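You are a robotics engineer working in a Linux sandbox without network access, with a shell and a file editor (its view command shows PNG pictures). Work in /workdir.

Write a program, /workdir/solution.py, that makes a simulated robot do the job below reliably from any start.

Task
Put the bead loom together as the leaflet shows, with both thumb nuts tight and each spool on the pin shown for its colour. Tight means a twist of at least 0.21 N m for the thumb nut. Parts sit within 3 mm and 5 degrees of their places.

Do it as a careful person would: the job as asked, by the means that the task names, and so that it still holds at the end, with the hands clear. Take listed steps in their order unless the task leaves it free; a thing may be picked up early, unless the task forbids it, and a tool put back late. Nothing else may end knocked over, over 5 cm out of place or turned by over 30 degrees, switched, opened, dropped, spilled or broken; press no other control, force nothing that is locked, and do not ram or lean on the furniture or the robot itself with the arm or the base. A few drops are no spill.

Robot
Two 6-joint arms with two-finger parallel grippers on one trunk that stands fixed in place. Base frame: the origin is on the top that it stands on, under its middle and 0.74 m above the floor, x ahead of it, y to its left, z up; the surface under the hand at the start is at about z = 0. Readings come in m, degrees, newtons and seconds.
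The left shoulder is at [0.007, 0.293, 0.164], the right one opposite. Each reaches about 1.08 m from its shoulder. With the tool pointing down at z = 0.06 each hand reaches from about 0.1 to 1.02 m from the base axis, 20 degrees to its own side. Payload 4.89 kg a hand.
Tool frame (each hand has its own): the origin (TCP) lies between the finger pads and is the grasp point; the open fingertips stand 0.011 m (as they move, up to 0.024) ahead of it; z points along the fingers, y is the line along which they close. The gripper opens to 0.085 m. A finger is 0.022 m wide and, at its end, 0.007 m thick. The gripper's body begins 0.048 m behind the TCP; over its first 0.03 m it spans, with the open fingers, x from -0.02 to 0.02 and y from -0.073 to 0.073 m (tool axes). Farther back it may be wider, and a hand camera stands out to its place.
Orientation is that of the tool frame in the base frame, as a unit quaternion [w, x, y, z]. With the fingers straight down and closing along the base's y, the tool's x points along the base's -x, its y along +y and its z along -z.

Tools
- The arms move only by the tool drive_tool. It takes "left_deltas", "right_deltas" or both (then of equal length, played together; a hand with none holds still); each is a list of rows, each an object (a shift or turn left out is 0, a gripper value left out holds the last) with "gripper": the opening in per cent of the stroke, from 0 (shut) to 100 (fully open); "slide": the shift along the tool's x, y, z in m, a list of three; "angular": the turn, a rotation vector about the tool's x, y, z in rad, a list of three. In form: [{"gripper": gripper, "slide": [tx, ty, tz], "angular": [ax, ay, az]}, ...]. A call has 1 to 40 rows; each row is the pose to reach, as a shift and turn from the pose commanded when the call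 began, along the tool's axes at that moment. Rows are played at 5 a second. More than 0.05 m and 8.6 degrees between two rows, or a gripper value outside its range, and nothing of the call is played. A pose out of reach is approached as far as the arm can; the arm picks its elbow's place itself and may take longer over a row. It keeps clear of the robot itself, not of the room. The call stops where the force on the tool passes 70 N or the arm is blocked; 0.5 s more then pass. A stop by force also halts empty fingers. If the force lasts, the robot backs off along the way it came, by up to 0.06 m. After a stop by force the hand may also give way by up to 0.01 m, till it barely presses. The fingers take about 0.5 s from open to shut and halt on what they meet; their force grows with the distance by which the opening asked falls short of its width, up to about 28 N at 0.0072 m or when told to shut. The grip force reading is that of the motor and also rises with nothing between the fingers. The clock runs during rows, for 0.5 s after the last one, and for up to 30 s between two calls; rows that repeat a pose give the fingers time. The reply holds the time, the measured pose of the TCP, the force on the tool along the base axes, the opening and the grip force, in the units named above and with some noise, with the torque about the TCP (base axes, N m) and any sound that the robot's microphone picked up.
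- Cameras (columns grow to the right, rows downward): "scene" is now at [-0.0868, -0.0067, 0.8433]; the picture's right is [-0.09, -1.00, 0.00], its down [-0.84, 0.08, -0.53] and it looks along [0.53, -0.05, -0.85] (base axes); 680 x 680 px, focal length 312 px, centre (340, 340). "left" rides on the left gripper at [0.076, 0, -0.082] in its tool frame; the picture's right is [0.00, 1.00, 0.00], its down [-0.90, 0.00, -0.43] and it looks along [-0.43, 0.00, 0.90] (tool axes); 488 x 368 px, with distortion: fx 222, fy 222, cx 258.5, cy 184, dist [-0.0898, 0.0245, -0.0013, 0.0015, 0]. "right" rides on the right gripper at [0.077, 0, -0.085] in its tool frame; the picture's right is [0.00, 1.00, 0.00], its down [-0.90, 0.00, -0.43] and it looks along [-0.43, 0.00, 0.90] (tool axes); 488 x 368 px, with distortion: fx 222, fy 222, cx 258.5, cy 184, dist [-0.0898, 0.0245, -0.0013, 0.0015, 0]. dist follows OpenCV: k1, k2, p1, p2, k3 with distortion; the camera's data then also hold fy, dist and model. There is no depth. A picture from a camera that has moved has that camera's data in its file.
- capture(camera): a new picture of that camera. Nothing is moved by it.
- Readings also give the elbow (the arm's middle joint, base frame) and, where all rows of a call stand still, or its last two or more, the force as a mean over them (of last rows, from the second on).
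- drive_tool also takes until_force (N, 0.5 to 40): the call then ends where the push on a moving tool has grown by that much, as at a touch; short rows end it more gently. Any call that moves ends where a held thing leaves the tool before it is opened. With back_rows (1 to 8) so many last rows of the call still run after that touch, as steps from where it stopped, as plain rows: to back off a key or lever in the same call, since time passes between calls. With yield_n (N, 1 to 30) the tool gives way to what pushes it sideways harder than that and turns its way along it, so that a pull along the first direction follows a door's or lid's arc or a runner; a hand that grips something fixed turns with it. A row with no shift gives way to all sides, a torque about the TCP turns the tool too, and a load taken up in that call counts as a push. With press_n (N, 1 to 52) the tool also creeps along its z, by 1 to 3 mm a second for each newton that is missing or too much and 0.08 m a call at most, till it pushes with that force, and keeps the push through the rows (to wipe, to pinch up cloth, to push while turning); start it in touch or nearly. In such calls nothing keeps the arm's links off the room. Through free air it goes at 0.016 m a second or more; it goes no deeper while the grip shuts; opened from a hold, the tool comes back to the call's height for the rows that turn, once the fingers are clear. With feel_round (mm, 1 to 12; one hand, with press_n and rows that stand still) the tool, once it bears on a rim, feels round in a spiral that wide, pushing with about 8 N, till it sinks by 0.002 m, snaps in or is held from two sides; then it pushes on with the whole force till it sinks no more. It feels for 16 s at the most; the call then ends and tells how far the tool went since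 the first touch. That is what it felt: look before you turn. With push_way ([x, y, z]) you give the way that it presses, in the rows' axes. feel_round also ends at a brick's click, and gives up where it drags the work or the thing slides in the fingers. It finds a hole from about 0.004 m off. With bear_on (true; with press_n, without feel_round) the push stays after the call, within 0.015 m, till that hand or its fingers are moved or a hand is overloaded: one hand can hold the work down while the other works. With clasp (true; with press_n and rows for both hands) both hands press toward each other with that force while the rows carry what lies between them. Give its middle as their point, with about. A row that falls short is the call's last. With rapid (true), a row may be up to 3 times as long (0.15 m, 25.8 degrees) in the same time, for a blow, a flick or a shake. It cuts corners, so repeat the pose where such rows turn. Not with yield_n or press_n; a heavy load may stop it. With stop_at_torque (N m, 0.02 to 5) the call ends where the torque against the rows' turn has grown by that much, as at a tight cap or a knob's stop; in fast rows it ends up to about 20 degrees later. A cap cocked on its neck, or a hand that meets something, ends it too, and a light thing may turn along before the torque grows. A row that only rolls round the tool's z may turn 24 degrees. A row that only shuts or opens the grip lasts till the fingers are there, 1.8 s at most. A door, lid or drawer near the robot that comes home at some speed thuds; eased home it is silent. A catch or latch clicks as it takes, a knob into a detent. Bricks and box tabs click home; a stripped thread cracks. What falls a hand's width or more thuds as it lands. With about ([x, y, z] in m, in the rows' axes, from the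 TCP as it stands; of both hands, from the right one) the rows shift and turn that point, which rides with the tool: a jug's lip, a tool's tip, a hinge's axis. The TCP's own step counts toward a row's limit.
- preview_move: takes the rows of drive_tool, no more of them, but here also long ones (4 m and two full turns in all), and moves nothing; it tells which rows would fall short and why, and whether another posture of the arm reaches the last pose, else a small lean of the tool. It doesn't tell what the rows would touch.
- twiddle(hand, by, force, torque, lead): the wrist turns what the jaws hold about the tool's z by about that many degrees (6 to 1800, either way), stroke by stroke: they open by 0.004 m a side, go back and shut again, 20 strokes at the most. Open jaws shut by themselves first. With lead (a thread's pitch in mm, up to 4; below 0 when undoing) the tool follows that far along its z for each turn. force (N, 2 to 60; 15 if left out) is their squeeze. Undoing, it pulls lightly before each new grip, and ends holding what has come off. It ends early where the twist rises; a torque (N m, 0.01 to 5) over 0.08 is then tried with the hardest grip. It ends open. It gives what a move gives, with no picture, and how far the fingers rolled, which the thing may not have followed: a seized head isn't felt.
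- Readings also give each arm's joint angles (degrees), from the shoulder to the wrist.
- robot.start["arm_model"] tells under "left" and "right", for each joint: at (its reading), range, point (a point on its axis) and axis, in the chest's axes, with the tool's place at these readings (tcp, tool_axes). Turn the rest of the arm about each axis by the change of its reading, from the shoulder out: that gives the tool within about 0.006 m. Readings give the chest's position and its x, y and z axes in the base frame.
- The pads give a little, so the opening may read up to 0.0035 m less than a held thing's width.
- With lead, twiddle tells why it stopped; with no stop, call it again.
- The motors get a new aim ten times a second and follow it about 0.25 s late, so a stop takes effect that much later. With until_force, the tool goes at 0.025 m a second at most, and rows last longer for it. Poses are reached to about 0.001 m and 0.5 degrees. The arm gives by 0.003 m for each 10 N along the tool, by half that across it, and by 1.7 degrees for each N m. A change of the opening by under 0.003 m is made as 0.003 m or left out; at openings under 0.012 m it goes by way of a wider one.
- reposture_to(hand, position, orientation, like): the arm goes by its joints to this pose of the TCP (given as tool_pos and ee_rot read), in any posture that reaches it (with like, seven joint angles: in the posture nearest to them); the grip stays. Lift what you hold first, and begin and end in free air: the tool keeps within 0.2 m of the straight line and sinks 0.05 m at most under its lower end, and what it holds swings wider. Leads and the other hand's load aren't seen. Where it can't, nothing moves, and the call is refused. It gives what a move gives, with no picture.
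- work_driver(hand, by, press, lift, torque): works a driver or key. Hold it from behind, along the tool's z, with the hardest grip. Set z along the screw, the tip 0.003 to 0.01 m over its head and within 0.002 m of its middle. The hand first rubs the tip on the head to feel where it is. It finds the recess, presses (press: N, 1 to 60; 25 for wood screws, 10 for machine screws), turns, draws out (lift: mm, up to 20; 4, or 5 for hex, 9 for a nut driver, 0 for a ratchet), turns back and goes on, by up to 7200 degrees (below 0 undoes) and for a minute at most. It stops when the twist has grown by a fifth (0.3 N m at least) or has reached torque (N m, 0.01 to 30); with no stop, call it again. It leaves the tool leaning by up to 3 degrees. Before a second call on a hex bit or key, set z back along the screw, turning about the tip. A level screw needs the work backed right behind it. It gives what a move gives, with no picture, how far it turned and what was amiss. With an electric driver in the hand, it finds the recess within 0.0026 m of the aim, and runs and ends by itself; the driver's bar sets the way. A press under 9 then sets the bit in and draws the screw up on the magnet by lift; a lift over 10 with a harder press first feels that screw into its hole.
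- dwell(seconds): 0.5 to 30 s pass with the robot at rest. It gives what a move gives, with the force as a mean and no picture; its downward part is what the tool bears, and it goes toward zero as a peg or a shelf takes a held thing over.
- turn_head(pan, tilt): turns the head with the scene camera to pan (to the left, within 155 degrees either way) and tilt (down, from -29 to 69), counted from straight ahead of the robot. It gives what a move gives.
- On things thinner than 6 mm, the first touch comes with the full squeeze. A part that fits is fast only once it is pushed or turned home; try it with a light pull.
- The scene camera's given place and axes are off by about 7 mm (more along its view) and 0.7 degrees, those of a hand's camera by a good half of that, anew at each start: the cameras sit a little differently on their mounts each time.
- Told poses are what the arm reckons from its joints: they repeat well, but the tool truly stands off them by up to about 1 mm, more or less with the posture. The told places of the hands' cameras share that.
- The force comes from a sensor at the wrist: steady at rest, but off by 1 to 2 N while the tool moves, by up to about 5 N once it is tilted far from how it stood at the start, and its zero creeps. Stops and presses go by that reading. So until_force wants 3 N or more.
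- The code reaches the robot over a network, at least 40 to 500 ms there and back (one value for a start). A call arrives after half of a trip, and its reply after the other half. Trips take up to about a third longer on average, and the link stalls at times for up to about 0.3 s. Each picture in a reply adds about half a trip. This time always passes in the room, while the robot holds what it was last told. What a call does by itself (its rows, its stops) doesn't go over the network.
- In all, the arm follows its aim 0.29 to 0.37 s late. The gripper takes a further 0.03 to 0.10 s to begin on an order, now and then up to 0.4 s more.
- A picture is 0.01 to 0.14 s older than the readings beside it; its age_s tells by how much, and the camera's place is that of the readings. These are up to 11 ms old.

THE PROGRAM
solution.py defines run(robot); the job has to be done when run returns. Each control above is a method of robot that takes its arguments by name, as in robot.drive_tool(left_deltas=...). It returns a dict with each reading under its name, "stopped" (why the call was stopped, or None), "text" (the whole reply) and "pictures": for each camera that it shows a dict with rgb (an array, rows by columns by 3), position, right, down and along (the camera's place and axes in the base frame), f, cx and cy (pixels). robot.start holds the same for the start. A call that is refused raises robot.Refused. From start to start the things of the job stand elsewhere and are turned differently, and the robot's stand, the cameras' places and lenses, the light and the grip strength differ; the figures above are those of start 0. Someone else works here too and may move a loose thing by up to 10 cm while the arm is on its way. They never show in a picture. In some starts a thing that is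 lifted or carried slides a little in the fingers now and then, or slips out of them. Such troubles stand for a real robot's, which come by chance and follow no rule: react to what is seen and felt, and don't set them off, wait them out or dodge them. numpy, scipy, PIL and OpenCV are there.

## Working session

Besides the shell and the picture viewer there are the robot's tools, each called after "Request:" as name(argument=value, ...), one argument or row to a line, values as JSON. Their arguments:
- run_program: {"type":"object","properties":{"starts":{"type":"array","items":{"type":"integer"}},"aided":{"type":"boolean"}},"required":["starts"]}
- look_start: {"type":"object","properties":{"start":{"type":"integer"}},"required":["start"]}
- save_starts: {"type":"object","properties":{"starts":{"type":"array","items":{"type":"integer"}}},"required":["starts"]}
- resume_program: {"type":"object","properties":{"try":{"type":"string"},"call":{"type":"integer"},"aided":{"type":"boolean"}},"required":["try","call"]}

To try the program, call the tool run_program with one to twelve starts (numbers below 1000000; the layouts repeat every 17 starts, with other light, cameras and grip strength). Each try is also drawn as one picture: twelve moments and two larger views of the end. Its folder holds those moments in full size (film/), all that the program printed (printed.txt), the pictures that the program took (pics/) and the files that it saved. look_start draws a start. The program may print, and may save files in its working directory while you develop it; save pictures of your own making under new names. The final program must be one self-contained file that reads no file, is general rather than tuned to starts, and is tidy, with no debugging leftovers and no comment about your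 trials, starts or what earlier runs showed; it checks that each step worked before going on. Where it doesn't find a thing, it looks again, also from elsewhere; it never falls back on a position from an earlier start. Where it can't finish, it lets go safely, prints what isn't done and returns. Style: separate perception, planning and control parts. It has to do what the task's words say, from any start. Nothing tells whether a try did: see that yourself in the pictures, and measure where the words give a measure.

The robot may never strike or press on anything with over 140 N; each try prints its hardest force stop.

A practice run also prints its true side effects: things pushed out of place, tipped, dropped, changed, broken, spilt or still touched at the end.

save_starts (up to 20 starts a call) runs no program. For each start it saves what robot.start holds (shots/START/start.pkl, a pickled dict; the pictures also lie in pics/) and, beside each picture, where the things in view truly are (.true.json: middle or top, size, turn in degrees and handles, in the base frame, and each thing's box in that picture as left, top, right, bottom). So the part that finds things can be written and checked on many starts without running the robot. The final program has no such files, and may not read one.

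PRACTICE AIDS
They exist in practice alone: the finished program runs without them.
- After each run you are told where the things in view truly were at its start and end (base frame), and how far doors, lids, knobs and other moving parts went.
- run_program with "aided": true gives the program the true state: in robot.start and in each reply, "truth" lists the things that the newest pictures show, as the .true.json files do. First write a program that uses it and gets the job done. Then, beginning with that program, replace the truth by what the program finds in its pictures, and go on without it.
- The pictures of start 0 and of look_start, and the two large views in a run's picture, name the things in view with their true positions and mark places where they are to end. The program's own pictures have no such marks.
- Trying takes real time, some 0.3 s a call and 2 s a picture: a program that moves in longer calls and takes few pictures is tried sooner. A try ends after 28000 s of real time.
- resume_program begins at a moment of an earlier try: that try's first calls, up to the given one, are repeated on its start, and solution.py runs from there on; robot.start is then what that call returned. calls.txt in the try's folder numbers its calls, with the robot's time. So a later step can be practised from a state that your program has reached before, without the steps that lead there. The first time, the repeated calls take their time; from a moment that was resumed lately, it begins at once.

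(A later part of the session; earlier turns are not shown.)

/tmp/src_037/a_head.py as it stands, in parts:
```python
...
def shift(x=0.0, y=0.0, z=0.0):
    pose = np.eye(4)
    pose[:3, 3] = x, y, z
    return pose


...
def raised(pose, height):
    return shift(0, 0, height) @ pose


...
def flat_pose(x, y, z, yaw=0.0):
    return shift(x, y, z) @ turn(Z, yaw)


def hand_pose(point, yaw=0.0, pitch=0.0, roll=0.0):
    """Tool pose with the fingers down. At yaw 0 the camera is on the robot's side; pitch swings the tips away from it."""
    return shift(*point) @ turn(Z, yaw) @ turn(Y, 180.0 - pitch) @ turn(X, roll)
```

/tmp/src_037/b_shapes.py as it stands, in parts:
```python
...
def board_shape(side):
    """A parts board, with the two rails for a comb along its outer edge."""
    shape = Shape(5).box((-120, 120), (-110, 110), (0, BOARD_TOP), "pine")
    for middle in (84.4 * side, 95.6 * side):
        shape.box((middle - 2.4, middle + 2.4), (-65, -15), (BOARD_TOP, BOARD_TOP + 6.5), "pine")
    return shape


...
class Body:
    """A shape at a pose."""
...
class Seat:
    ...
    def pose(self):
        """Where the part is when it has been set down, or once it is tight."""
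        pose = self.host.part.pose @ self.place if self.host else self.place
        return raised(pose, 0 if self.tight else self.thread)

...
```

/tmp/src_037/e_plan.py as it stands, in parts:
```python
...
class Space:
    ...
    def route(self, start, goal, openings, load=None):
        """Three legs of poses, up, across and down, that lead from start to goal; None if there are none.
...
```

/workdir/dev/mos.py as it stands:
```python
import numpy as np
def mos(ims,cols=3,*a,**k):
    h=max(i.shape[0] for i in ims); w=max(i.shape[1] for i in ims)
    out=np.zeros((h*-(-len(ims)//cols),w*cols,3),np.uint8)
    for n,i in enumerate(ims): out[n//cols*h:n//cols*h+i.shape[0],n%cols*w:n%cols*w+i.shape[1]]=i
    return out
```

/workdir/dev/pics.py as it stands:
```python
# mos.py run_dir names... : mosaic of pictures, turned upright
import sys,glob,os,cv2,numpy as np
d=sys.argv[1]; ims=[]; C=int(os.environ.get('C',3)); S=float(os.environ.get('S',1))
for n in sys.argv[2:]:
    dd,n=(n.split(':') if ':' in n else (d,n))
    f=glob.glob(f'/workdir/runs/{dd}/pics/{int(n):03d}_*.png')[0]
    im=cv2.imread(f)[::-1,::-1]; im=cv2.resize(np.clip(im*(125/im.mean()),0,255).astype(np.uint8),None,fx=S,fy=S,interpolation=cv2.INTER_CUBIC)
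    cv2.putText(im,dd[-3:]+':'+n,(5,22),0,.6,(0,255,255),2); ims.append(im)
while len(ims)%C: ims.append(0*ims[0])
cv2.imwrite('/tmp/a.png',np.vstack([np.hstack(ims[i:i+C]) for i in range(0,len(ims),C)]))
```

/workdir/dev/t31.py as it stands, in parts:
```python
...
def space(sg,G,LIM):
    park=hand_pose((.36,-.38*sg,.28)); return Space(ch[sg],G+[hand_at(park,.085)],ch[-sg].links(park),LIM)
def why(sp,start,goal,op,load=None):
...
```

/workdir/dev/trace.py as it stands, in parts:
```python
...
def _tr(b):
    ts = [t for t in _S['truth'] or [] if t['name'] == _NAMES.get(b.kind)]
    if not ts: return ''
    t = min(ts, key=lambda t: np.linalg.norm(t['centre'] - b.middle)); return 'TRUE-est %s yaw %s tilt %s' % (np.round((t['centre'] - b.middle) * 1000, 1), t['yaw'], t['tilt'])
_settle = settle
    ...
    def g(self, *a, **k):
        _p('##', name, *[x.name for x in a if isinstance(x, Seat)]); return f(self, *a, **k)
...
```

```bash
cd /workdir; n=$(grep -n "DEV DROP comb" runs/038_start163/trace.txt | tail -1 | cut -d: -f1); tail -n +$n runs/038_start163/trace.txt | grep -v -e " find " -e " plan .*None" -e rapid | sed -e 's/TRUE-est/T/; s/  */ /g' | cut -c1-170 | tail -n +3| head -90
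```

```text
143 239 ## review
152 251 settle3 frame 0.79 327 [1.74 0.65 -0.73|0.1 0.0 -0.2] (331.1,-210.4,17.6 y-85.9 t0.0) T [-1.1 0.4 -0.2] yaw -86.0 tilt 0
152 251 settle3 frame 0.81 809 [0.01 0.03 -0.64|-0.1 -0.0 -0.0] (312.8,20.7,17.6 y94.3 t0.0) T [ 0.2 -0.7 -0.2] yaw 94.0 tilt 0
152 251 ## fill right comb
152 251 plan comb (438.4,-504.1,8.8 y89.5 t0.0) -> (312.4,27.7,72.3 y94.4 t0.1) cost 0.2 g0.0 w6 take (438.4,-504.1,45.3 y179.5 t0.0) put (312.5,27.7,108.7 y-175.6 t0.1) 
160 270 settle2 comb 0.60 300 [4.60 2.92 0.01|-0.0 -0.0 0.2] (435.6,-499.5,8.8 y89.7 t0.0) T [-0.6 -0.5 0.5] yaw -90.0 tilt 0
161 271 play r 2 {} (435.0,-499.8,82.1 y179.9 t0.1) e [-0.16 -0.17 0.04] F [-0.2 -0.1 -0.4] Tz 0.02 op 11.7 
162 274 play r 10 {'until_force': 5} (435.9,-499.5,45.6 y179.9 t0.1) e [ 0.06 -0.05 0.18] F [-0.1 0.5 -0.7] Tz -0.01 op 11.7 
163 275 grip -5 -> 5.9 F [ 0.1 0.4 -0.6] 20.7
164 277 play r 4 {} (435.6,-499.0,70.4 y179.9 t0.1) e [-0.12 0.22 -0.01] F [-0.5 0.9 -2.1] Tz -0.01 op 5.9 
164 277 put right comb lean 0 (312.4,27.7,72.3 y94.4 t0.1)
166 285 play r 34 {} (312.6,27.2,140.9 y-175.8 t0.5) e [-0.11 -0.25 -0.32] F [-0.2 0.6 -1.4] Tz -0.01 op 5.9 
167 285 track True ['0.91/157', '0.85/100', '0.92/191'] bed [-0.45 0.21 0.03|0.0 -0.0 0.0] seat [-0.36 0.24 0.18|-0.0 0.0 0.0] T [-0.5 -0.5 -0.2] yaw 94.0 tilt 0
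167 285 sight comb 0.38/75 load [-0.00 0.00 0.00|0.0 0.0 -0.0] T [-0.1 -0.2 0.3] yaw -86.0 tilt 1
168 287 play r 2 {} (312.6,27.8,137.7 y-175.3 t0.3) e [-0.05 0.11 -0.16] F [-0.4 0.4 -1.9] Tz 0.00 op 5.9 
169 290 play r 30 {'until_force': 4} (312.9,27.8,128.7 y-175.3 t0.3) e [0.12 0.12 0.04] F [-0.4 0.6 -0.1] Tz 0.02 op 5.9 stopped in row..ose now lies on the row's line, a
170 293 pressed by 0.2 F [-0.7 0.7 3.5] op 5.9
170 293 lower comb at [ 0.2 -0.03 19.19]
171 310 FEEL ['the right tool went since the first touch: [0.0002, 0.0, -0.0001]']
171 310 felt by 0.0 F [-0.7 1.2 4.3] op 5.9
172 310 track True ['0.91/151', '0.62/88', '0.91/193'] bed [0.08 -0.02 0.04|0.0 -0.0 -0.2] seat [0.07 -0.39 0.11|-0.0 0.0 -0.2] T [-0.5 -0.6 -0.2] yaw 94.0 tilt 0
172 310 sight comb 0.36/74 load [0.00 -0.00 0.00|-0.0 0.0 -0.0] T [-0.9 0. 0.7] yaw -86.0 tilt 0
173 312 play r 4 {} (312.3,27.5,140.1 y-175.5 t0.3) e [-0.45 -0.2 -0.86] F [-0.9 0.7 -1.8] Tz -0.02 op 5.9 
174 312 track True ['0.83/157', '0.88/96', '0.91/196'] bed [0.11 0.03 0.01|0.0 -0.0 -0.0] seat [0.10 -0.04 -0.10|0.0 -0.0 -0.1] T [-0.4 -0.7 -0.2] yaw 94.0 tilt 0
174 312 sight comb 0.36/75 load [0.00 0.00 0.00|0.0 -0.0 -0.0] T [-0. 0.4 0.1] yaw -85.0 tilt 0
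175 314 play r 2 {} (313.2,28.2,137.8 y-175.5 t0.4) e [-0.14 0.23 -0.39] F [-0.5 0.8 -2.1] Tz 0.01 op 5.9 
176 317 play r 30 {'until_force': 4} (313.4,28.1,128.6 y-176.0 t0.4) e [0.06 0.16 0.03] F [-0.3 0. 0.5] Tz 0.01 op 5.9 stopped in row..ose now lies on the row's line, as 
177 320 pressed by 0.1 F [-1.2 -0.5 4.7] op 5.9
177 320 lower comb at [ 0.48 0.96 19.18]
178 338 FEEL ['the right tool went since the first touch: [0.001, 0.0003, 0.0]']
178 338 felt by 0.0 F [-0.5 1.4 4. ] op 5.9
179 338 track True ['0.85/151', '0.73/89', '0.90/193'] bed [-0.07 -0.42 0.03|0.0 -0.0 -0.2] seat [-0.10 -0.91 0.12|-0.0 -0.0 -0.1] T [ 0.1 -0.7 -0.3] yaw 94.0 tilt 0
179 338 sight comb 0.45/75 load [0.00 0.00 -0.00|0.0 0.0 -0.0] T [-0.2 -0.1 0.7] yaw -86.0 tilt 0
180 340 play r 4 {} (313.7,28.1,139.7 y-176.1 t0.3) e [-0.45 -0.5 -1.07] F [-0.5 1.3 -2.2] Tz -0.03 op 5.9 
181 340 track True ['1.00/157', '0.89/99', '0.91/191'] bed [0.07 -0.36 0.02|0.0 0.0 0.1] seat [0.09 -0.04 -0.05|0.0 0.0 -0.0] T [-0.2 -0.8 -0.3] yaw 94.0 tilt 0
181 340 sight comb 0.45/76 load [0.00 -0.00 0.00|0.0 -0.0 0.0] T [-0.3 0. 0.5] yaw -86.0 tilt 0
182 341 play r 2 {} (314.0,28.1,138.0 y-175.6 t0.2) e [-0.21 0. -0.43] F [-0.5 1.2 -1.9] Tz -0.02 op 5.9 
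183 344 play r 30 {'until_force': 4} (314.4,27.7,128.4 y-175.6 t0.2) e [ 0.1 -0.13 0.03] F [-0.6 1.1 0.4] Tz 0.00 op 5.9 stopped in row..ose now lies on the row's line, a
184 348 pressed by 0.1 F [-1. 1. 5.] op 5.9
184 348 lower comb at [ 0.53 0.5 18.91]
185 365 FEEL ['the right tool went since the first touch: [0.0004, 0.0004, 0.0001]']
185 365 felt by -0.1 F [-0.2 1.4 3. ] op 5.9
186 365 track True ['0.93/152', '0.95/87', '0.93/194'] bed [0.15 0.06 0.04|0.0 0.0 -0.1] seat [0.13 -0.17 -0.01|0.0 -0.0 0.0] T [-0.1 -0.9 -0.3] yaw 94.0 tilt 0
186 365 sight comb 0.29/74 load [0.00 -0.00 0.00|-0.0 0.0 -0.0] T [-0.7 -0.3 0.8] yaw -86.0 tilt 0
187 367 play r 4 {} (315.5,28.3,140.2 y-175.8 t0.2) e [ 0.3 0. -0.79] F [ 0.1 0.1 -1.6] Tz -0.01 op 5.9 
187 367 MISHAP the right comb does not go in
187 367 ## recover
187 367 ## lay_aside
187 367 put comb lean 0 (432.0,28.0,0.0 y0.0 t0.0)
189 374 play r 28 {} (431.7,27.9,51.6 y90.0 t0.4) e [-0.15 0.1 -0.63] F [-0.6 1. -2.4] Tz 0.02 op 5.9 
190 374 sight comb 0.46/76 load [-0.00 0.00 0.00|0.0 0.0 0.0] T [-0.6 0.7 0.6] yaw -180.0 tilt 0
191 376 play r 2 {} (431.6,27.9,48.8 y90.0 t0.5) e [-0.27 0.14 -0.35] F [-0.7 0.9 -1. ] Tz 0.00 op 5.9 
192 379 play r 16 {'until_force': 4} (431.9,27.8,36.3 y90.0 t0.3) e [-0.12 0.09 -0.01] F [ 0. 0.4 -0.3] Tz 0.03 op 5.9 stopped in row..ose now lies on the row's line, as 
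192 379 lower comb at [-0.1 0.09 -0.56]
193 380 grip 22 -> 22.0 F [-0.6 0.6 -0.8] 0.1
194 382 play r 4 {} (432.2,27.9,81.5 y90.0 t0.4) e [0.15 0.02 0.09] F [ 0.1 0.7 -1.1] Tz -0.03 op 22.0 
194 382 ## review
204 394 settle3 frame 0.83 441 [1.98 0.29 -0.75|0.2 0.1 -0.2] (330.7,-210.7,17.9 y-86.1 t0.0) T [-0.7 0.7 -0.5] yaw -86.0 tilt 0
204 394 settle3 frame 0.78 717 [0.05 -0.18 -0.68|-0.2 -0.0 0.0] (314.2,20.7,17.7 y94.1 t0.0) T [-0.2 -0.7 -0.3] yaw 94.0 tilt 0
204 394 ## fill left comb
204 394 plan comb (432.1,28.0,-0.6 y0.0 t0.3) -> (330.9,-215.7,72.7 y-86.0 t0.2) cost 0.3 g0.0 w6 take (431.9,28.1,35.9 y-90.0 t0.3) put (331.0,-215.6,109.1 y-176.0 t0.2)
212 413 settle2 comb 0.68 284 [-0.32 -1.45 0.57|-0.1 -0.2 0.1] (432.4,29.5,0.0 y-179.9 t0.0) T [-0.4 -0.5 0.3] yaw -180.0 tilt 0
213 415 play l 2 {} (432.1,29.3,73.6 y-90.0 t0.2) e [-0.18 -0.11 0.03] F [ 0.2 -0.2 0.5] Tz 0.02 op 22.0 
214 418 play l 10 {'until_force': 5} (432.4,29.4,36.6 y-90.0 t0.4) e [-0.07 -0.12 0.1 ] F [-0.1 0.6 0.7] Tz 0.01 op 22.0 
215 419 grip -5 -> 5.9 F [-0.1 0.1 0.8] 20.3
216 421 play l 4 {} (432.0,29.4,61.5 y-90.0 t0.4) e [-0.23 -0.06 -0. ] F [-0.2 0.2 -1.5] Tz 0.00 op 5.9 
216 421 put left comb lean 0 (330.9,-215.7,72.7 y94.0 t0.2)
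218 426 play l 23 {} (330.4,-216.0,141.1 y-175.9 t0.4) e [-0.18 -0.18 -0.33] F [ 0.6 -0.1 -0.4] Tz 0.02 op 5.9 
219 426 track True ['0.96/142', '0.91/187', '0.82/68'] bed [-0.54 -0.72 -0.13|-0.0 -0.0 -0.1] seat [0.53 0.42 -0.31|-0.0 -0.0 -0.3] T [-0.9 -0.5 -0.3] yaw 94.0 tilt 0
219 426 sight comb 0.50/52 load [0.00 0.00 0.00|-0.0 0.0 -0.0] T [-0.6 -0.1 -0.1] yaw 94.0 tilt 0
220 428 play l 2 {} (331.2,-215.9,137.5 y-176.4 t0.5) e [-0.1 0.02 -0.13] F [ 0.3 -0.5 -0.3] Tz 0.02 op 5.9 
221 434 play l 30 {'until_force': 4} (331.5,-216.0,108.3 y-176.4 t0.3) e [0.09 0.05 0.01] F [0.1 0.1 0.8] Tz 0.04 op 5.9 stopped in row..ose now lies on the row's line, a
221 434 lower comb at [ 0.28 0.12 -0.74]
222 436 grip 22 -> 22.0 F [0.2 0. 0.1] 0.0
223 437 play l 5 {} (331.6,-216.0,153.5 y-176.4 t0.3) e [-0.03 0.04 0.11] F [0.6 0.1 0.1] Tz 0.00 op 22.0 
223 437 ## check left comb
227 441 track True ['0.92/150', '0.91/228', '0.93/79'] bed [0.31 0.31 -0.02|-0.0 0.0 -0.0] seat [-0.35 -0.25 0.15|0.1 -0.1 -0.1] T [-0.6 -0.8 -0.2] yaw 94.0 tilt 0
227 441 settle2 comb 0.81 255 [-0.18 -0.15 -0.04|0.0 -0.0 -0.6] (330.9,-215.7,72.5 y-87.0 t0.2) T [ 0.1 -0.4 -0.2] yaw 94.0 tilt 0
227 441 ## fill right comb
227 441 ## survey
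262 480 settle11 frame 0.77 1522 [0.23 -0.37 -0.62|-0.2 -0.1 0.2] (314.5,20.8,17.9 y94.2 t0.0) T [-0.5 -0.8 -0.5] yaw 94.0 tilt 0
262 480 settle11 comb 0.78 809 [0.02 0.03 0.14|-0.0 0.0 -0.3] (331.0,-215.8,72.8 y-86.3 t0.2) T [ 0. -0.2 -0.5] yaw 94.0 tilt 0
262 480 ## survey
299 541 settle11 frame 0.82 1309 [0.20 -0.44 -0.60|-0.2 -0.0 0.0] (314.4,20.8,17.9 y94.1 t0.0) T [-0.4 -0.8 -0.5] yaw 94.0 tilt 0
299 541 settle11 comb 0.79 674 [-0.37 -0.15 0.21|0.0 0.0 -0.6] (330.7,-215.5,72.8 y-86.5 t0.2) T [ 0.2 -0.5 -0.5] yaw 94.0 tilt 0
299 541 ## survey
336 602 settle11 frame 0.78 1868 [0.11 -0.28 -0.49|-0.2 -0.0 0.1] (314.5,20.6,17.8 y94.1 t0.0) T [-0.5 -0.6 -0.4] yaw 94.0 tilt 0
336 602 settle11 comb 0.73 842 [0.31 0.21 0.12|0.0 0.0 -0.8] (331.3,-216.2,72.5 y-86.8 t0.2) T [-0.4 0.2 -0.2] yaw 94.0 tilt 0
336 602 ## review
347 638 settle3 frame 0.78 818 [0.31 -0.33 -0.65|-0.2 -0.0 0.3] (314.5,21.3,17.6 y94.3 t0.0) T [-0.5 -1.3 -0.2] yaw 94.0 tilt 0
```

```bash
cd /workdir; C=3 S=1.1 python3 dev/pics.py 038_start163 $(ls runs/038_start163/pics | grep png | cut -c1-3 | awk '$1>=140 && $1<=175' | head -3) $(ls runs/038_start163/pics | grep png | cut -c1-3 | tail -3); python3 - <<'EOF'
import pickle
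L=pickle.load(open('/workdir/runs/038_start163/looks.pkl','rb'))
for t in L[-1]['truth']:
    if 'comb' in t['name']: print(t)
EOF
cat > dev/t44.py <<'EOF'
import sys
sys.argv=['x','0','0']
exec(open('/workdir/dev/t31.py').read().split("if __name__")[0])
L=[l for l in pickle.load(open('/workdir/runs/038_start167/looks.pkl','rb')) if l.get('scene')][-1]
G=[Body(k,p.copy(),board_shape(np.sign(p[1,3])) if k=='board' else None) for k,p in L['scene']]+[Body('comb',flat_pose(.36,-.244,0,0))]
R=[Body('collar',shift(.06,y,0)) for y in (-.42,.42)]; bs=sorted([g.pose[1,3] for g in G if g.kind=='board'])
LIM=np.array([(-.15,min(bs[0]-.3,-.58),-1),(.58,max(bs[1]+.28,.58),.66)])
sp=space(1,G+R,LIM); start=raised(L['tool'],.0855-L['tool'][2,3]); goal=hand_pose((.36,.38,.28))
for op in (.016,.085):
    why(sp,start,goal,op); t=time.time(); r=sp.route(start,goal,(.016,op)); print(op,r and [np.round(l[-1][:3,3],3) for l in r],time.time()-t)
EOF
python3 dev/t44.py
```

```text
{'name': 'spring comb', 'centre': [0.328, 0.041, 0.069], 'size': [0.006, 0.083, 0.031], 'yaw': -103.0, 'tilt': 90, 'foot_top_z': [0.028, 0.111]}
{'name': 'spring comb', 'centre': [0.331, -0.216, 0.088], 'size': [0.006, 0.083, 0.031], 'yaw': 94.0, 'tilt': 0, 'foot_top_z': [0.072, 0.103]}
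  post [-55.12   0.72   0.16  -0.     0.   -35.04] [ 18.68   0.27   0.36  -0.     0.   -18.68]
   0 ['22ro/21', '18le/50', '-6le/50', '10le/50', '50be/50', '50be/50', '50be/50']
   0.14 ['20ha/21', '30le/50', '-6le/50', '10le/50', '50be/50', '50be/50', '50be/50']
   0.2 ['5ha/23', '50be/50', '19le/50', '14le/50', '50be/50', '50be/50', '50be/50']
   0.28 ['8ha/37', '50be/50', '50be/50', '38le/50', '50be/50', '50be/50', '50be/50']
0.016 None 2.188908100128174
  post [-55.12   0.72   0.16  -0.     0.   -35.04] [ 18.68   0.27   0.36  -0.     0.   -18.68]
   0 ['2ro/21', '-4le/50', '-25le/50', '22le/50', '50be/50', '50be/50', '50be/50']
   0.14 ['20ha/21', '7le/50', '-25le/50', '22le/50', '50be/50', '50be/50', '50be/50']
   0.2 ['5ha/23', '37le/50', '-0le/50', '25le/50', '50be/50', '50be/50', '50be/50']
   0.28 ['8ha/37', '50be/50', '32le/50', '38le/50', '50be/50', '50be/50', '50be/50']
0.085 None 2.3389928340911865
```

View /tmp/a.png

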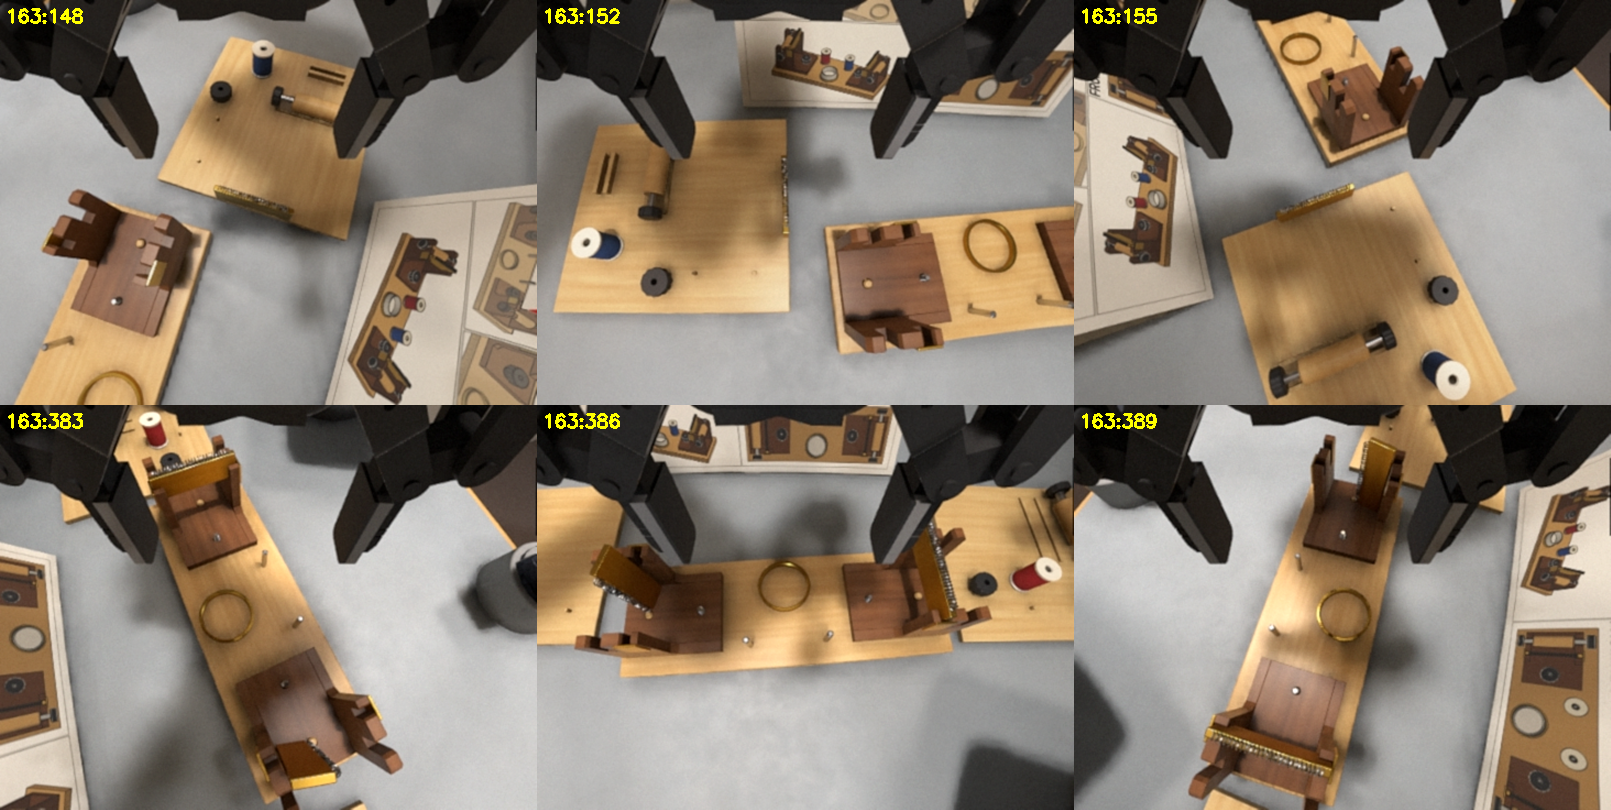

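```bash
cd /workdir; grep -n -e "## " -e MISHAP -e "press_n" -e "grip 20" -e " put " runs/038_start165/trace.txt | sed -e 's/TRUE-est/T/; s/  */ /g' | cut -c1-170 | tail -n +6 | head -60; sed -n '/^def resting/,/^def turn_bed_right\|^class Scene/p' src/d_search.py | sed -n '1,140p'
```

```text
53: 62 116 ## fill right end frame
54: 62 116 plan frame (301.4,216.7,8.7 y176.6 t0.0) -> (230.6,89.2,17.9 y102.7 t0.0) cost 0.0 g0.0 w12 take (296.6,255.1,76.2 y176.6 t0.0) put (266.1,104.4,85.4 y102.7 t0
63: 74 137 put right end frame lean 0 (230.6,89.2,17.9 y102.7 t0.0)
73: 82 156 ## check right end frame
77: 86 160 ## fill right comb
78: 86 160 plan comb (334.7,380.7,8.9 y90.6 t0.0) -> (229.3,97.0,72.0 y102.8 t0.0) cost 0.0 g0.0 w6 take (334.7,380.7,45.3 y-179.4 t0.0) put (229.3,97.0,108.5 y-167.2 t0.
86: 96 177 put right comb lean 0 (229.3,97.0,72.0 y102.8 t0.0)
90: 99 181 MISHAP DEV DROP comb
91: 99 181 ## recover
92: 99 181 ## review
99:108 194 ## fill right comb
106:108 194 ## drag
110:113 223 play l 15 {'press_n': 6, 'push_way': [0.34171598409513165, -0.0006102069063197571, 0.9398030718514528]} (320.4,365.8,41.1 y90.0 t20.2) e [ 0.29 -0.28 0.1 ] F 
112:114 225 ## review
119:123 236 ## fill right comb
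126:123 236 ## drag
130:128 264 play l 7 {'press_n': 6, 'push_way': [0.3436177128716262, 0.0004194010136598177, 0.9391095205052828]} (323.1,371.0,41.1 y-90.3 t19.9) e [ 0.23 -0.39 -0.14] F [
132:129 266 ## review
144:138 277 ## fill right comb
151:138 277 ## drag
155:143 311 play l 7 {'press_n': 6, 'push_way': [0.3412035452973877, -9.413255365887456e-05, 0.9399894317573767]} (321.8,374.6,41.0 y-89.9 t19.8) e [ 0.27 -0.5 -0.18] F [
157:144 313 ## review
166:153 324 ## fill right comb
173:153 324 ## drag
177:158 352 play l 6 {'press_n': 6, 'push_way': [0.3422080819127342, 0.0011586780280851076, 0.9396234810491032]} (327.2,379.7,41.1 y90.1 t20.0) e [ 0.31 -0.28 0.1 ] F [-1
179:159 354 ## review
190:168 365 ## fill right comb
197:168 365 ## drag
201:173 399 play l 8 {'press_n': 6, 'push_way': [0.34170287138269867, -0.0001367024175315918, 0.9398080277382546]} (328.4,384.3,41.1 y90.1 t20.0) e [ 0.3 -0.19 0.07] F [-
203:174 401 ## review
210:183 412 ## fill right comb
222:193 434 grip 20 -> 31.7 F [-0.1 -0.5 2.3] 33.9
224:194 436 ## hand_over
233:206 466 put comb lean 15 (164.0,-164.0,0.0 y0.0 t0.0)
241:213 482 ## fill left comb
242:213 482 plan comb (336.7,-450.5,8.7 y89.3 t0.0) -> (282.4,-142.5,71.9 y-77.4 t0.0) cost 0.3 g0.0 w6 take (336.7,-450.5,45.1 y-0.7 t0.0) put (282.5,-142.5,108.3 y-167.
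251:224 499 put left comb lean 0 (282.4,-142.5,71.9 y102.6 t0.0)
254:227 505 MISHAP DEV DROP comb
255:227 505 ## recover
256:227 505 ## review
265:236 516 ## fill left comb
266:236 516 plan comb (164.4,-164.1,0.9 y0.0 t0.2) -> (282.3,-140.9,71.9 y-77.2 t0.0) cost 0.2 g0.0 w6 take (164.3,-164.2,37.3 y90.0 t0.2) put (282.3,-140.9,108.4 y-167.2
274:246 542 put left comb lean 0 (282.3,-140.9,71.9 y102.8 t0.0)
277:249 550 MISHAP DEV DROP comb
278:249 550 ## recover
279:249 550 ## review
287:258 562 ## fill left comb
290:258 562 ## review
299:267 591 ## fill left comb
306:267 591 ## drag
310:272 635 play r 33 {'press_n': 6, 'push_way': [1.2014643254764857e-07, -0.0004901967319725079, 0.9999998798535675]} (381.3,-154.9,29.9 y179.7 t0.3) e [ 0.53 -0.18 -0. 
312:273 637 ## review
323:283 651 ## fill left comb
334:293 684 grip 20 -> 31.3 F [-0.7 -0.2 3.4] 35.0
336:294 686 ## hand_over
345:305 711 put comb lean 0 (356.0,72.0,0.0 y0.0 t0.0)
353:312 726 ## fill right comb
354:312 726 plan comb (356.1,72.1,0.4 y-0.2 t0.2) -> (229.4,97.0,72.2 y102.7 t0.1) cost 0.1 g0.0 w6 take (356.0,72.0,36.9 y89.8 t0.2) put (229.4,96.9,108.7 y-167.3 t0.1) 
363:323 746 put right comb lean 0 (229.4,97.0,72.2 y102.7 t0.1)
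372:330 765 ## check right comb
def resting(kind, orientation, place, ground):
    """A body that lies turned like this on a level, with its middle over the place."""
    body = Body(kind, orientation)
    return body.moved(shift(*(place[:2] - body.middle[:2]), ground - body.bottom) @ orientation)


def guess_near(kind, place, way, surveys, evidence, ground):
    """The body near the place that lies this way and best explains the evidence, with its score."""
    steps = np.arange(-6, 7) * (Body(kind, np.eye(4)).radius / 9 if kind != "roller" else 2 * MM)
    grid = np.stack(np.meshgrid(steps, steps), -1).reshape(-1, 2)
    options = []
    for yaw in np.arange(0, way.yaw_span or 1, 8 if kind in ("roller", "comb") else 20):
        orientation = turn(Z, yaw) @ way.turn
        centre = place + (0.052 * orientation[:2, 1] if kind == "roller" else 0)
        body = resting(kind, orientation, centre, 0.0)
        skin = carry(body.pose, body.shape.skin[::5])
        shifts = np.c_[grid, np.max(ground[cell_of(skin[:, :2] + grid[:, None])] - skin[:, 2], 1).clip(0)]
        totals, _ = weigh(body, shifts, surveys, evidence)
        options.append((totals.max() * (1 - way.doubt), body.moved(shift(*shifts[totals.argmax()]) @ body.pose), way))
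    return max(options, key=lambda option: option[0])


def about_middle(body, rotation):
    return body.moved(shift(*body.middle) @ rotation @ shift(*-body.middle) @ body.pose)


def levelled(body, known):
    """The body in the nearest of its ways to lie, on what is under it; None if that is not close."""
    poses = body.pose @ np.array(SYMMETRIES[body.kind])
    up = max((pose[:3, :3] @ way.turn[2, :3] for pose in poses for way in RESTS[body.kind]), key=lambda way_up: way_up[2])
    level = about_middle(body, rest(up, 0, 0).turn)
    drop = cast(body.middle, -Z[None], known)[0][0] - (level.middle[2] - level.bottom)
    return level.moved(raised(level.pose, -drop)) if abs(drop) < 0.005 else None


def rim_contrasts(dish, views, known):
    """For each view that shows the upper face of a dish, how much brighter it is at the rim than farther in."""
    face = dish.pose @ shift(0, 0, 0.02 * (dish.pose[2, 2] > 0))
    spokes = carry(face, np.array([[spin[:3, 0] * radius * MM for radius in (23, 22, 21, 18.5, 17)] for spin in spins(Z, 15)]))
    contrasts = []
    for view in views:
        eye, pixels = view.pose[:3, 3], view.project(spokes)
        unhidden = cast(eye, unit(spokes[:, 1] - eye), known + view.blockers)[0] > np.linalg.norm(spokes[:, 1] - eye, axis=1)
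        brightness = tint(sample(view.image, pixels))[view.contains(pixels).all(1) & unhidden, :, 0]
        if len(brightness) > 10:
            contrasts.append(np.median(brightness[:, :3].max(1) - brightness[:, 3:].mean(1)))
    return contrasts


def unlikeliness(body, known):
    """A charge for a pose in which a body hangs in the air or sinks into the table."""
    afloat = min([body.bottom] + [body.gap(other, 0.02) for other in known])
    return 15 * max(afloat - 3 * MM, 0) + (body.bottom < -3 * MM)


def settle(body, views, known, reaches=(6, 4, 2.5, 1.5)):
    """Fits a loose body as lying level; or as leaning or turned over, if that is clearly better. Returns the support."""
    known = [other for other in known if other is not body]

    def fitted(trial, widths, doubt, wider=()):
        fit(views, [loosened(trial, widths)], known, reaches=wider + reaches)
        return Fit(*support(fit(views, [loosened(trial, widths)], known, reaches=reaches[-3:])), doubt, trial)

    def overturned(option):
        return about_middle(option.body, turn(option.body.pose[:3, 0], 180))

    def either_way_up(option):
        if body.kind != "nut":
            return option
        twin = fitted(overturned(option), PLAY, option.doubt)
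        return twin if (twin.share - 0.35) * twin.count > 1.15 * (option.share - 0.35) * option.count + 5 else option

    margin = 0.05 + 0.2 / max(1, sum(view.contains(view.project(body.middle)) for view in views))
    level = levelled(body, known)
    options = [either_way_up(fitted(level, LYING, 0.0))] if level else []
    if level is None or np.linalg.norm(difference(body.pose, level.pose) / spread(0.5, 0.5)) > 1:
        options.append(fitted(body.moved(body.pose), LYING, margin / 2))
    flat = max(options, key=lambda option: option.share)
    for wider in [(), (14, 11, 9, 7)][:1 + (flat.share < 0.6 and body.kind == "frame")]:
        options.append(fitted(body.moved(flat.body.pose), SETTLING, flat.doubt + margin, wider))
    best = max(options, key=lambda option: option.share - option.doubt - unlikeliness(option.body, known))
    if level is None or best is not options[0]:
        best = either_way_up(best)
    over = overturned(best)
    if body.kind == "dish" and abs(over.pose[2, 2]) > 0.7:
        contrasts = rim_contrasts(over, views, known)
        if max(contrasts, default=0) > 0.07 if over.pose[2, 2] > 0 else len(contrasts) > 1 and max(contrasts) < 0.035:
            best = fitted(over, PLAY, 0.0)
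    body.pose = best.body.pose
    return best.share, best.count


def find_part(kind, surveys, known):
    """The part of that kind which best explains what the known bodies leave unexplained; None if there is none."""
    evidence, views = [survey.evidence() for survey in surveys], [survey.view for survey in surveys]
    ground, floor = relief(known), relief([body for body in known if body.kind in ("bed", "board")])
    best_merit, best = 0.0, None
    for level, ways in ((ground, RESTS[kind][:1]), (ground, RESTS[kind][1:]), (perches(known), RESTS[kind][:2])):
        places = likely_places(kind, surveys, evidence, level)
        guesses = [guess_near(kind, place, way, surveys, evidence, level) for place in places for way in ways]
        tried = []
        for score, body, way in sorted(guesses, key=lambda guess: -guess[0]):
            if score <= 0 or len(tried) == 5 or any(way is w and np.linalg.norm(body.middle - m) < 0.01 for m, w in tried):
                continue
            tried.append((body.middle, way))
            share, count = settle(body, views, known)
            (total,), (weight,) = weigh(body, np.zeros((1, 3)), surveys, evidence)
            merit = (share - way.doubt + 0.25 * max(total / (weight + 1e-9) - 0.6, 0) * (share < 0.5)) * count / (count + 20)
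            buried = body.middle[2] < floor[cell_of(body.middle)] or any(b.kind == "leaflet" and body.gap(b, MM) < -4 * MM for b in known)
            if total > 0.2 * weight and merit > max(best_merit, 0.42) and not buried:
                best_merit, best = merit, body
            if best_merit > 0.78:
                break
        if best_merit > 0.66:
            break
    return best


def locate_held(body, view, tool, known):
    """Finds out whether a part has slid down the pads that hold it, or turned between them. Returns whether it fits.

    One picture tells less about a small part than the grip does, so its pose is only changed for a clear reason.
    """
    pads, downward = tool @ shift(0, 0, 0.012), unit(tool[2, 1] * tool[:3, 1] - Z)

    def refined(trial, doubt):
        share, count = support(fit([view], [loosened(trial, GRIPPED, pads)], known, reaches=(4, 2.5, 1.5, 1.5)))
        return share - doubt, count, trial

    share, count, best = max((refined(body.moved(shift(*(slip * downward)) @ body.pose), 0.07 * (slip > 0))
                              for slip in (0, 0.003, 0.006, 0.009)), key=lambda option: option[0])
    slip = (best.middle - body.middle) @ downward
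    pose = best.pose if count > 200 else shift(*(slip * downward * (slip > 0.002))) @ body.pose
    if share < 0.5:
        turned = body.moved(body.pose)
        fit([view], [loosened(turned, spread((6, 0.4, 6), (0.4, 12, 0.4)), pads)], known, reaches=(20, 14, 9, 6, 4))
        other_share, other_count, _ = refined(turned, 0.0)
        if other_share * other_count / (other_count + 15) > 0.62:
            share, pose = other_share, turned.pose
    body.pose = pose
```

```bash
cd /workdir; C=3 S=1.1 python3 dev/pics.py 038_start165 $(ls runs/038_start165/pics | grep png | cut -c1-3 | awk '$1>=104' | sed -n '2p;5p;8p;11p;14p;17p'); sed -n 96,105p runs/038_start165/trace.txt | cut -c1-150;  sed -n 110p runs/038_start165/trace.txt | cut -c100-260; sed -n 210,222p runs/038_start165/trace.txt | cut -c1-170 | grep -v rapid | uniq
```

```text
108   194    settle3 frame 0.00 0 [0.01 0.01 -0.80|0.0 -0.0 0.0] (282.2,-135.2,17.1 y-77.1 t0.0) TRUE-est [-1.2  0.2  0.3] yaw -78.0 tilt 0
108   194    settle3 frame 0.67 230 [-0.38 0.17 -0.76|-0.0 0.0 0.0] (230.7,88.6,17.2 y102.9 t0.0) TRUE-est [-0.7  1.4  0.2] yaw 103.0 tilt 0
108   194    find comb (336.9,334.4,11.9 y-110.7 t90.0) (0.6455435752868652, 529)
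108   194 ## fill right comb
108   194   plan comb (336.9,334.4,11.9 y-110.7 t90.0) None 0.0s
108   194   plan comb (336.9,334.4,11.9 y-110.7 t90.0) None 0.0s
108   194   plan comb (336.9,334.4,11.9 y-110.7 t90.0) None 0.0s
108   194   plan comb (336.9,334.4,11.9 y-110.7 t90.0) None 0.0s
108   194   plan comb (336.9,334.4,11.9 y-110.7 t90.0) None 0.8s
108   194   plan comb (336.9,334.4,11.9 y-110.7 t90.0) None 2.0s
0.9398030718514528]} (320.4,365.8,41.1 y90.0 t20.2) e [ 0.29 -0.28  0.1 ] F [ 0.6 -1.7  3.8] Tz 0.05 op 0.0 
183   412 ## fill right comb
183   412   plan comb (328.8,362.7,11.7 y-59.6 t90.0) None 0.0s
186   421    glance comb 0.31 156 (328.8,362.7,11.7 y-59.6 t90.0)
189   425    settle2 comb 0.61 311 [0.05 0.54 0.27|0.0 -0.0 -0.0] (329.3,362.9,11.8 y-175.7 t90.0) TRUE-est [ 0.1 -0.6  0.2] yaw 87.0 tilt 90
190   427       play l 2 {} (305.7,377.5,71.4 y-178.8 t14.9) e [ 0.13 -0.2  -0.08] F [-0.8  0.   0.5] Tz 0.04 op 37.1 
191   430       play l 10 {'until_force': 5} (295.5,378.1,36.1 y-178.3 t14.9) e [ 0.1   0.17 -0.01] F [-1.   0.2  0.3] Tz 0.05 op 37.1 
192   432       play l 12 {'until_force': 3} (295.2,377.9,33.7 y-178.3 t14.9) e [-0.09  0.06  0.02] F [-0.5  0.3  0.8] Tz 0.06 op 37.1 stopped in row..ose now lies on the
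193   434       grip 20 -> 31.7 F [-0.1 -0.5  2.3] 33.9
```

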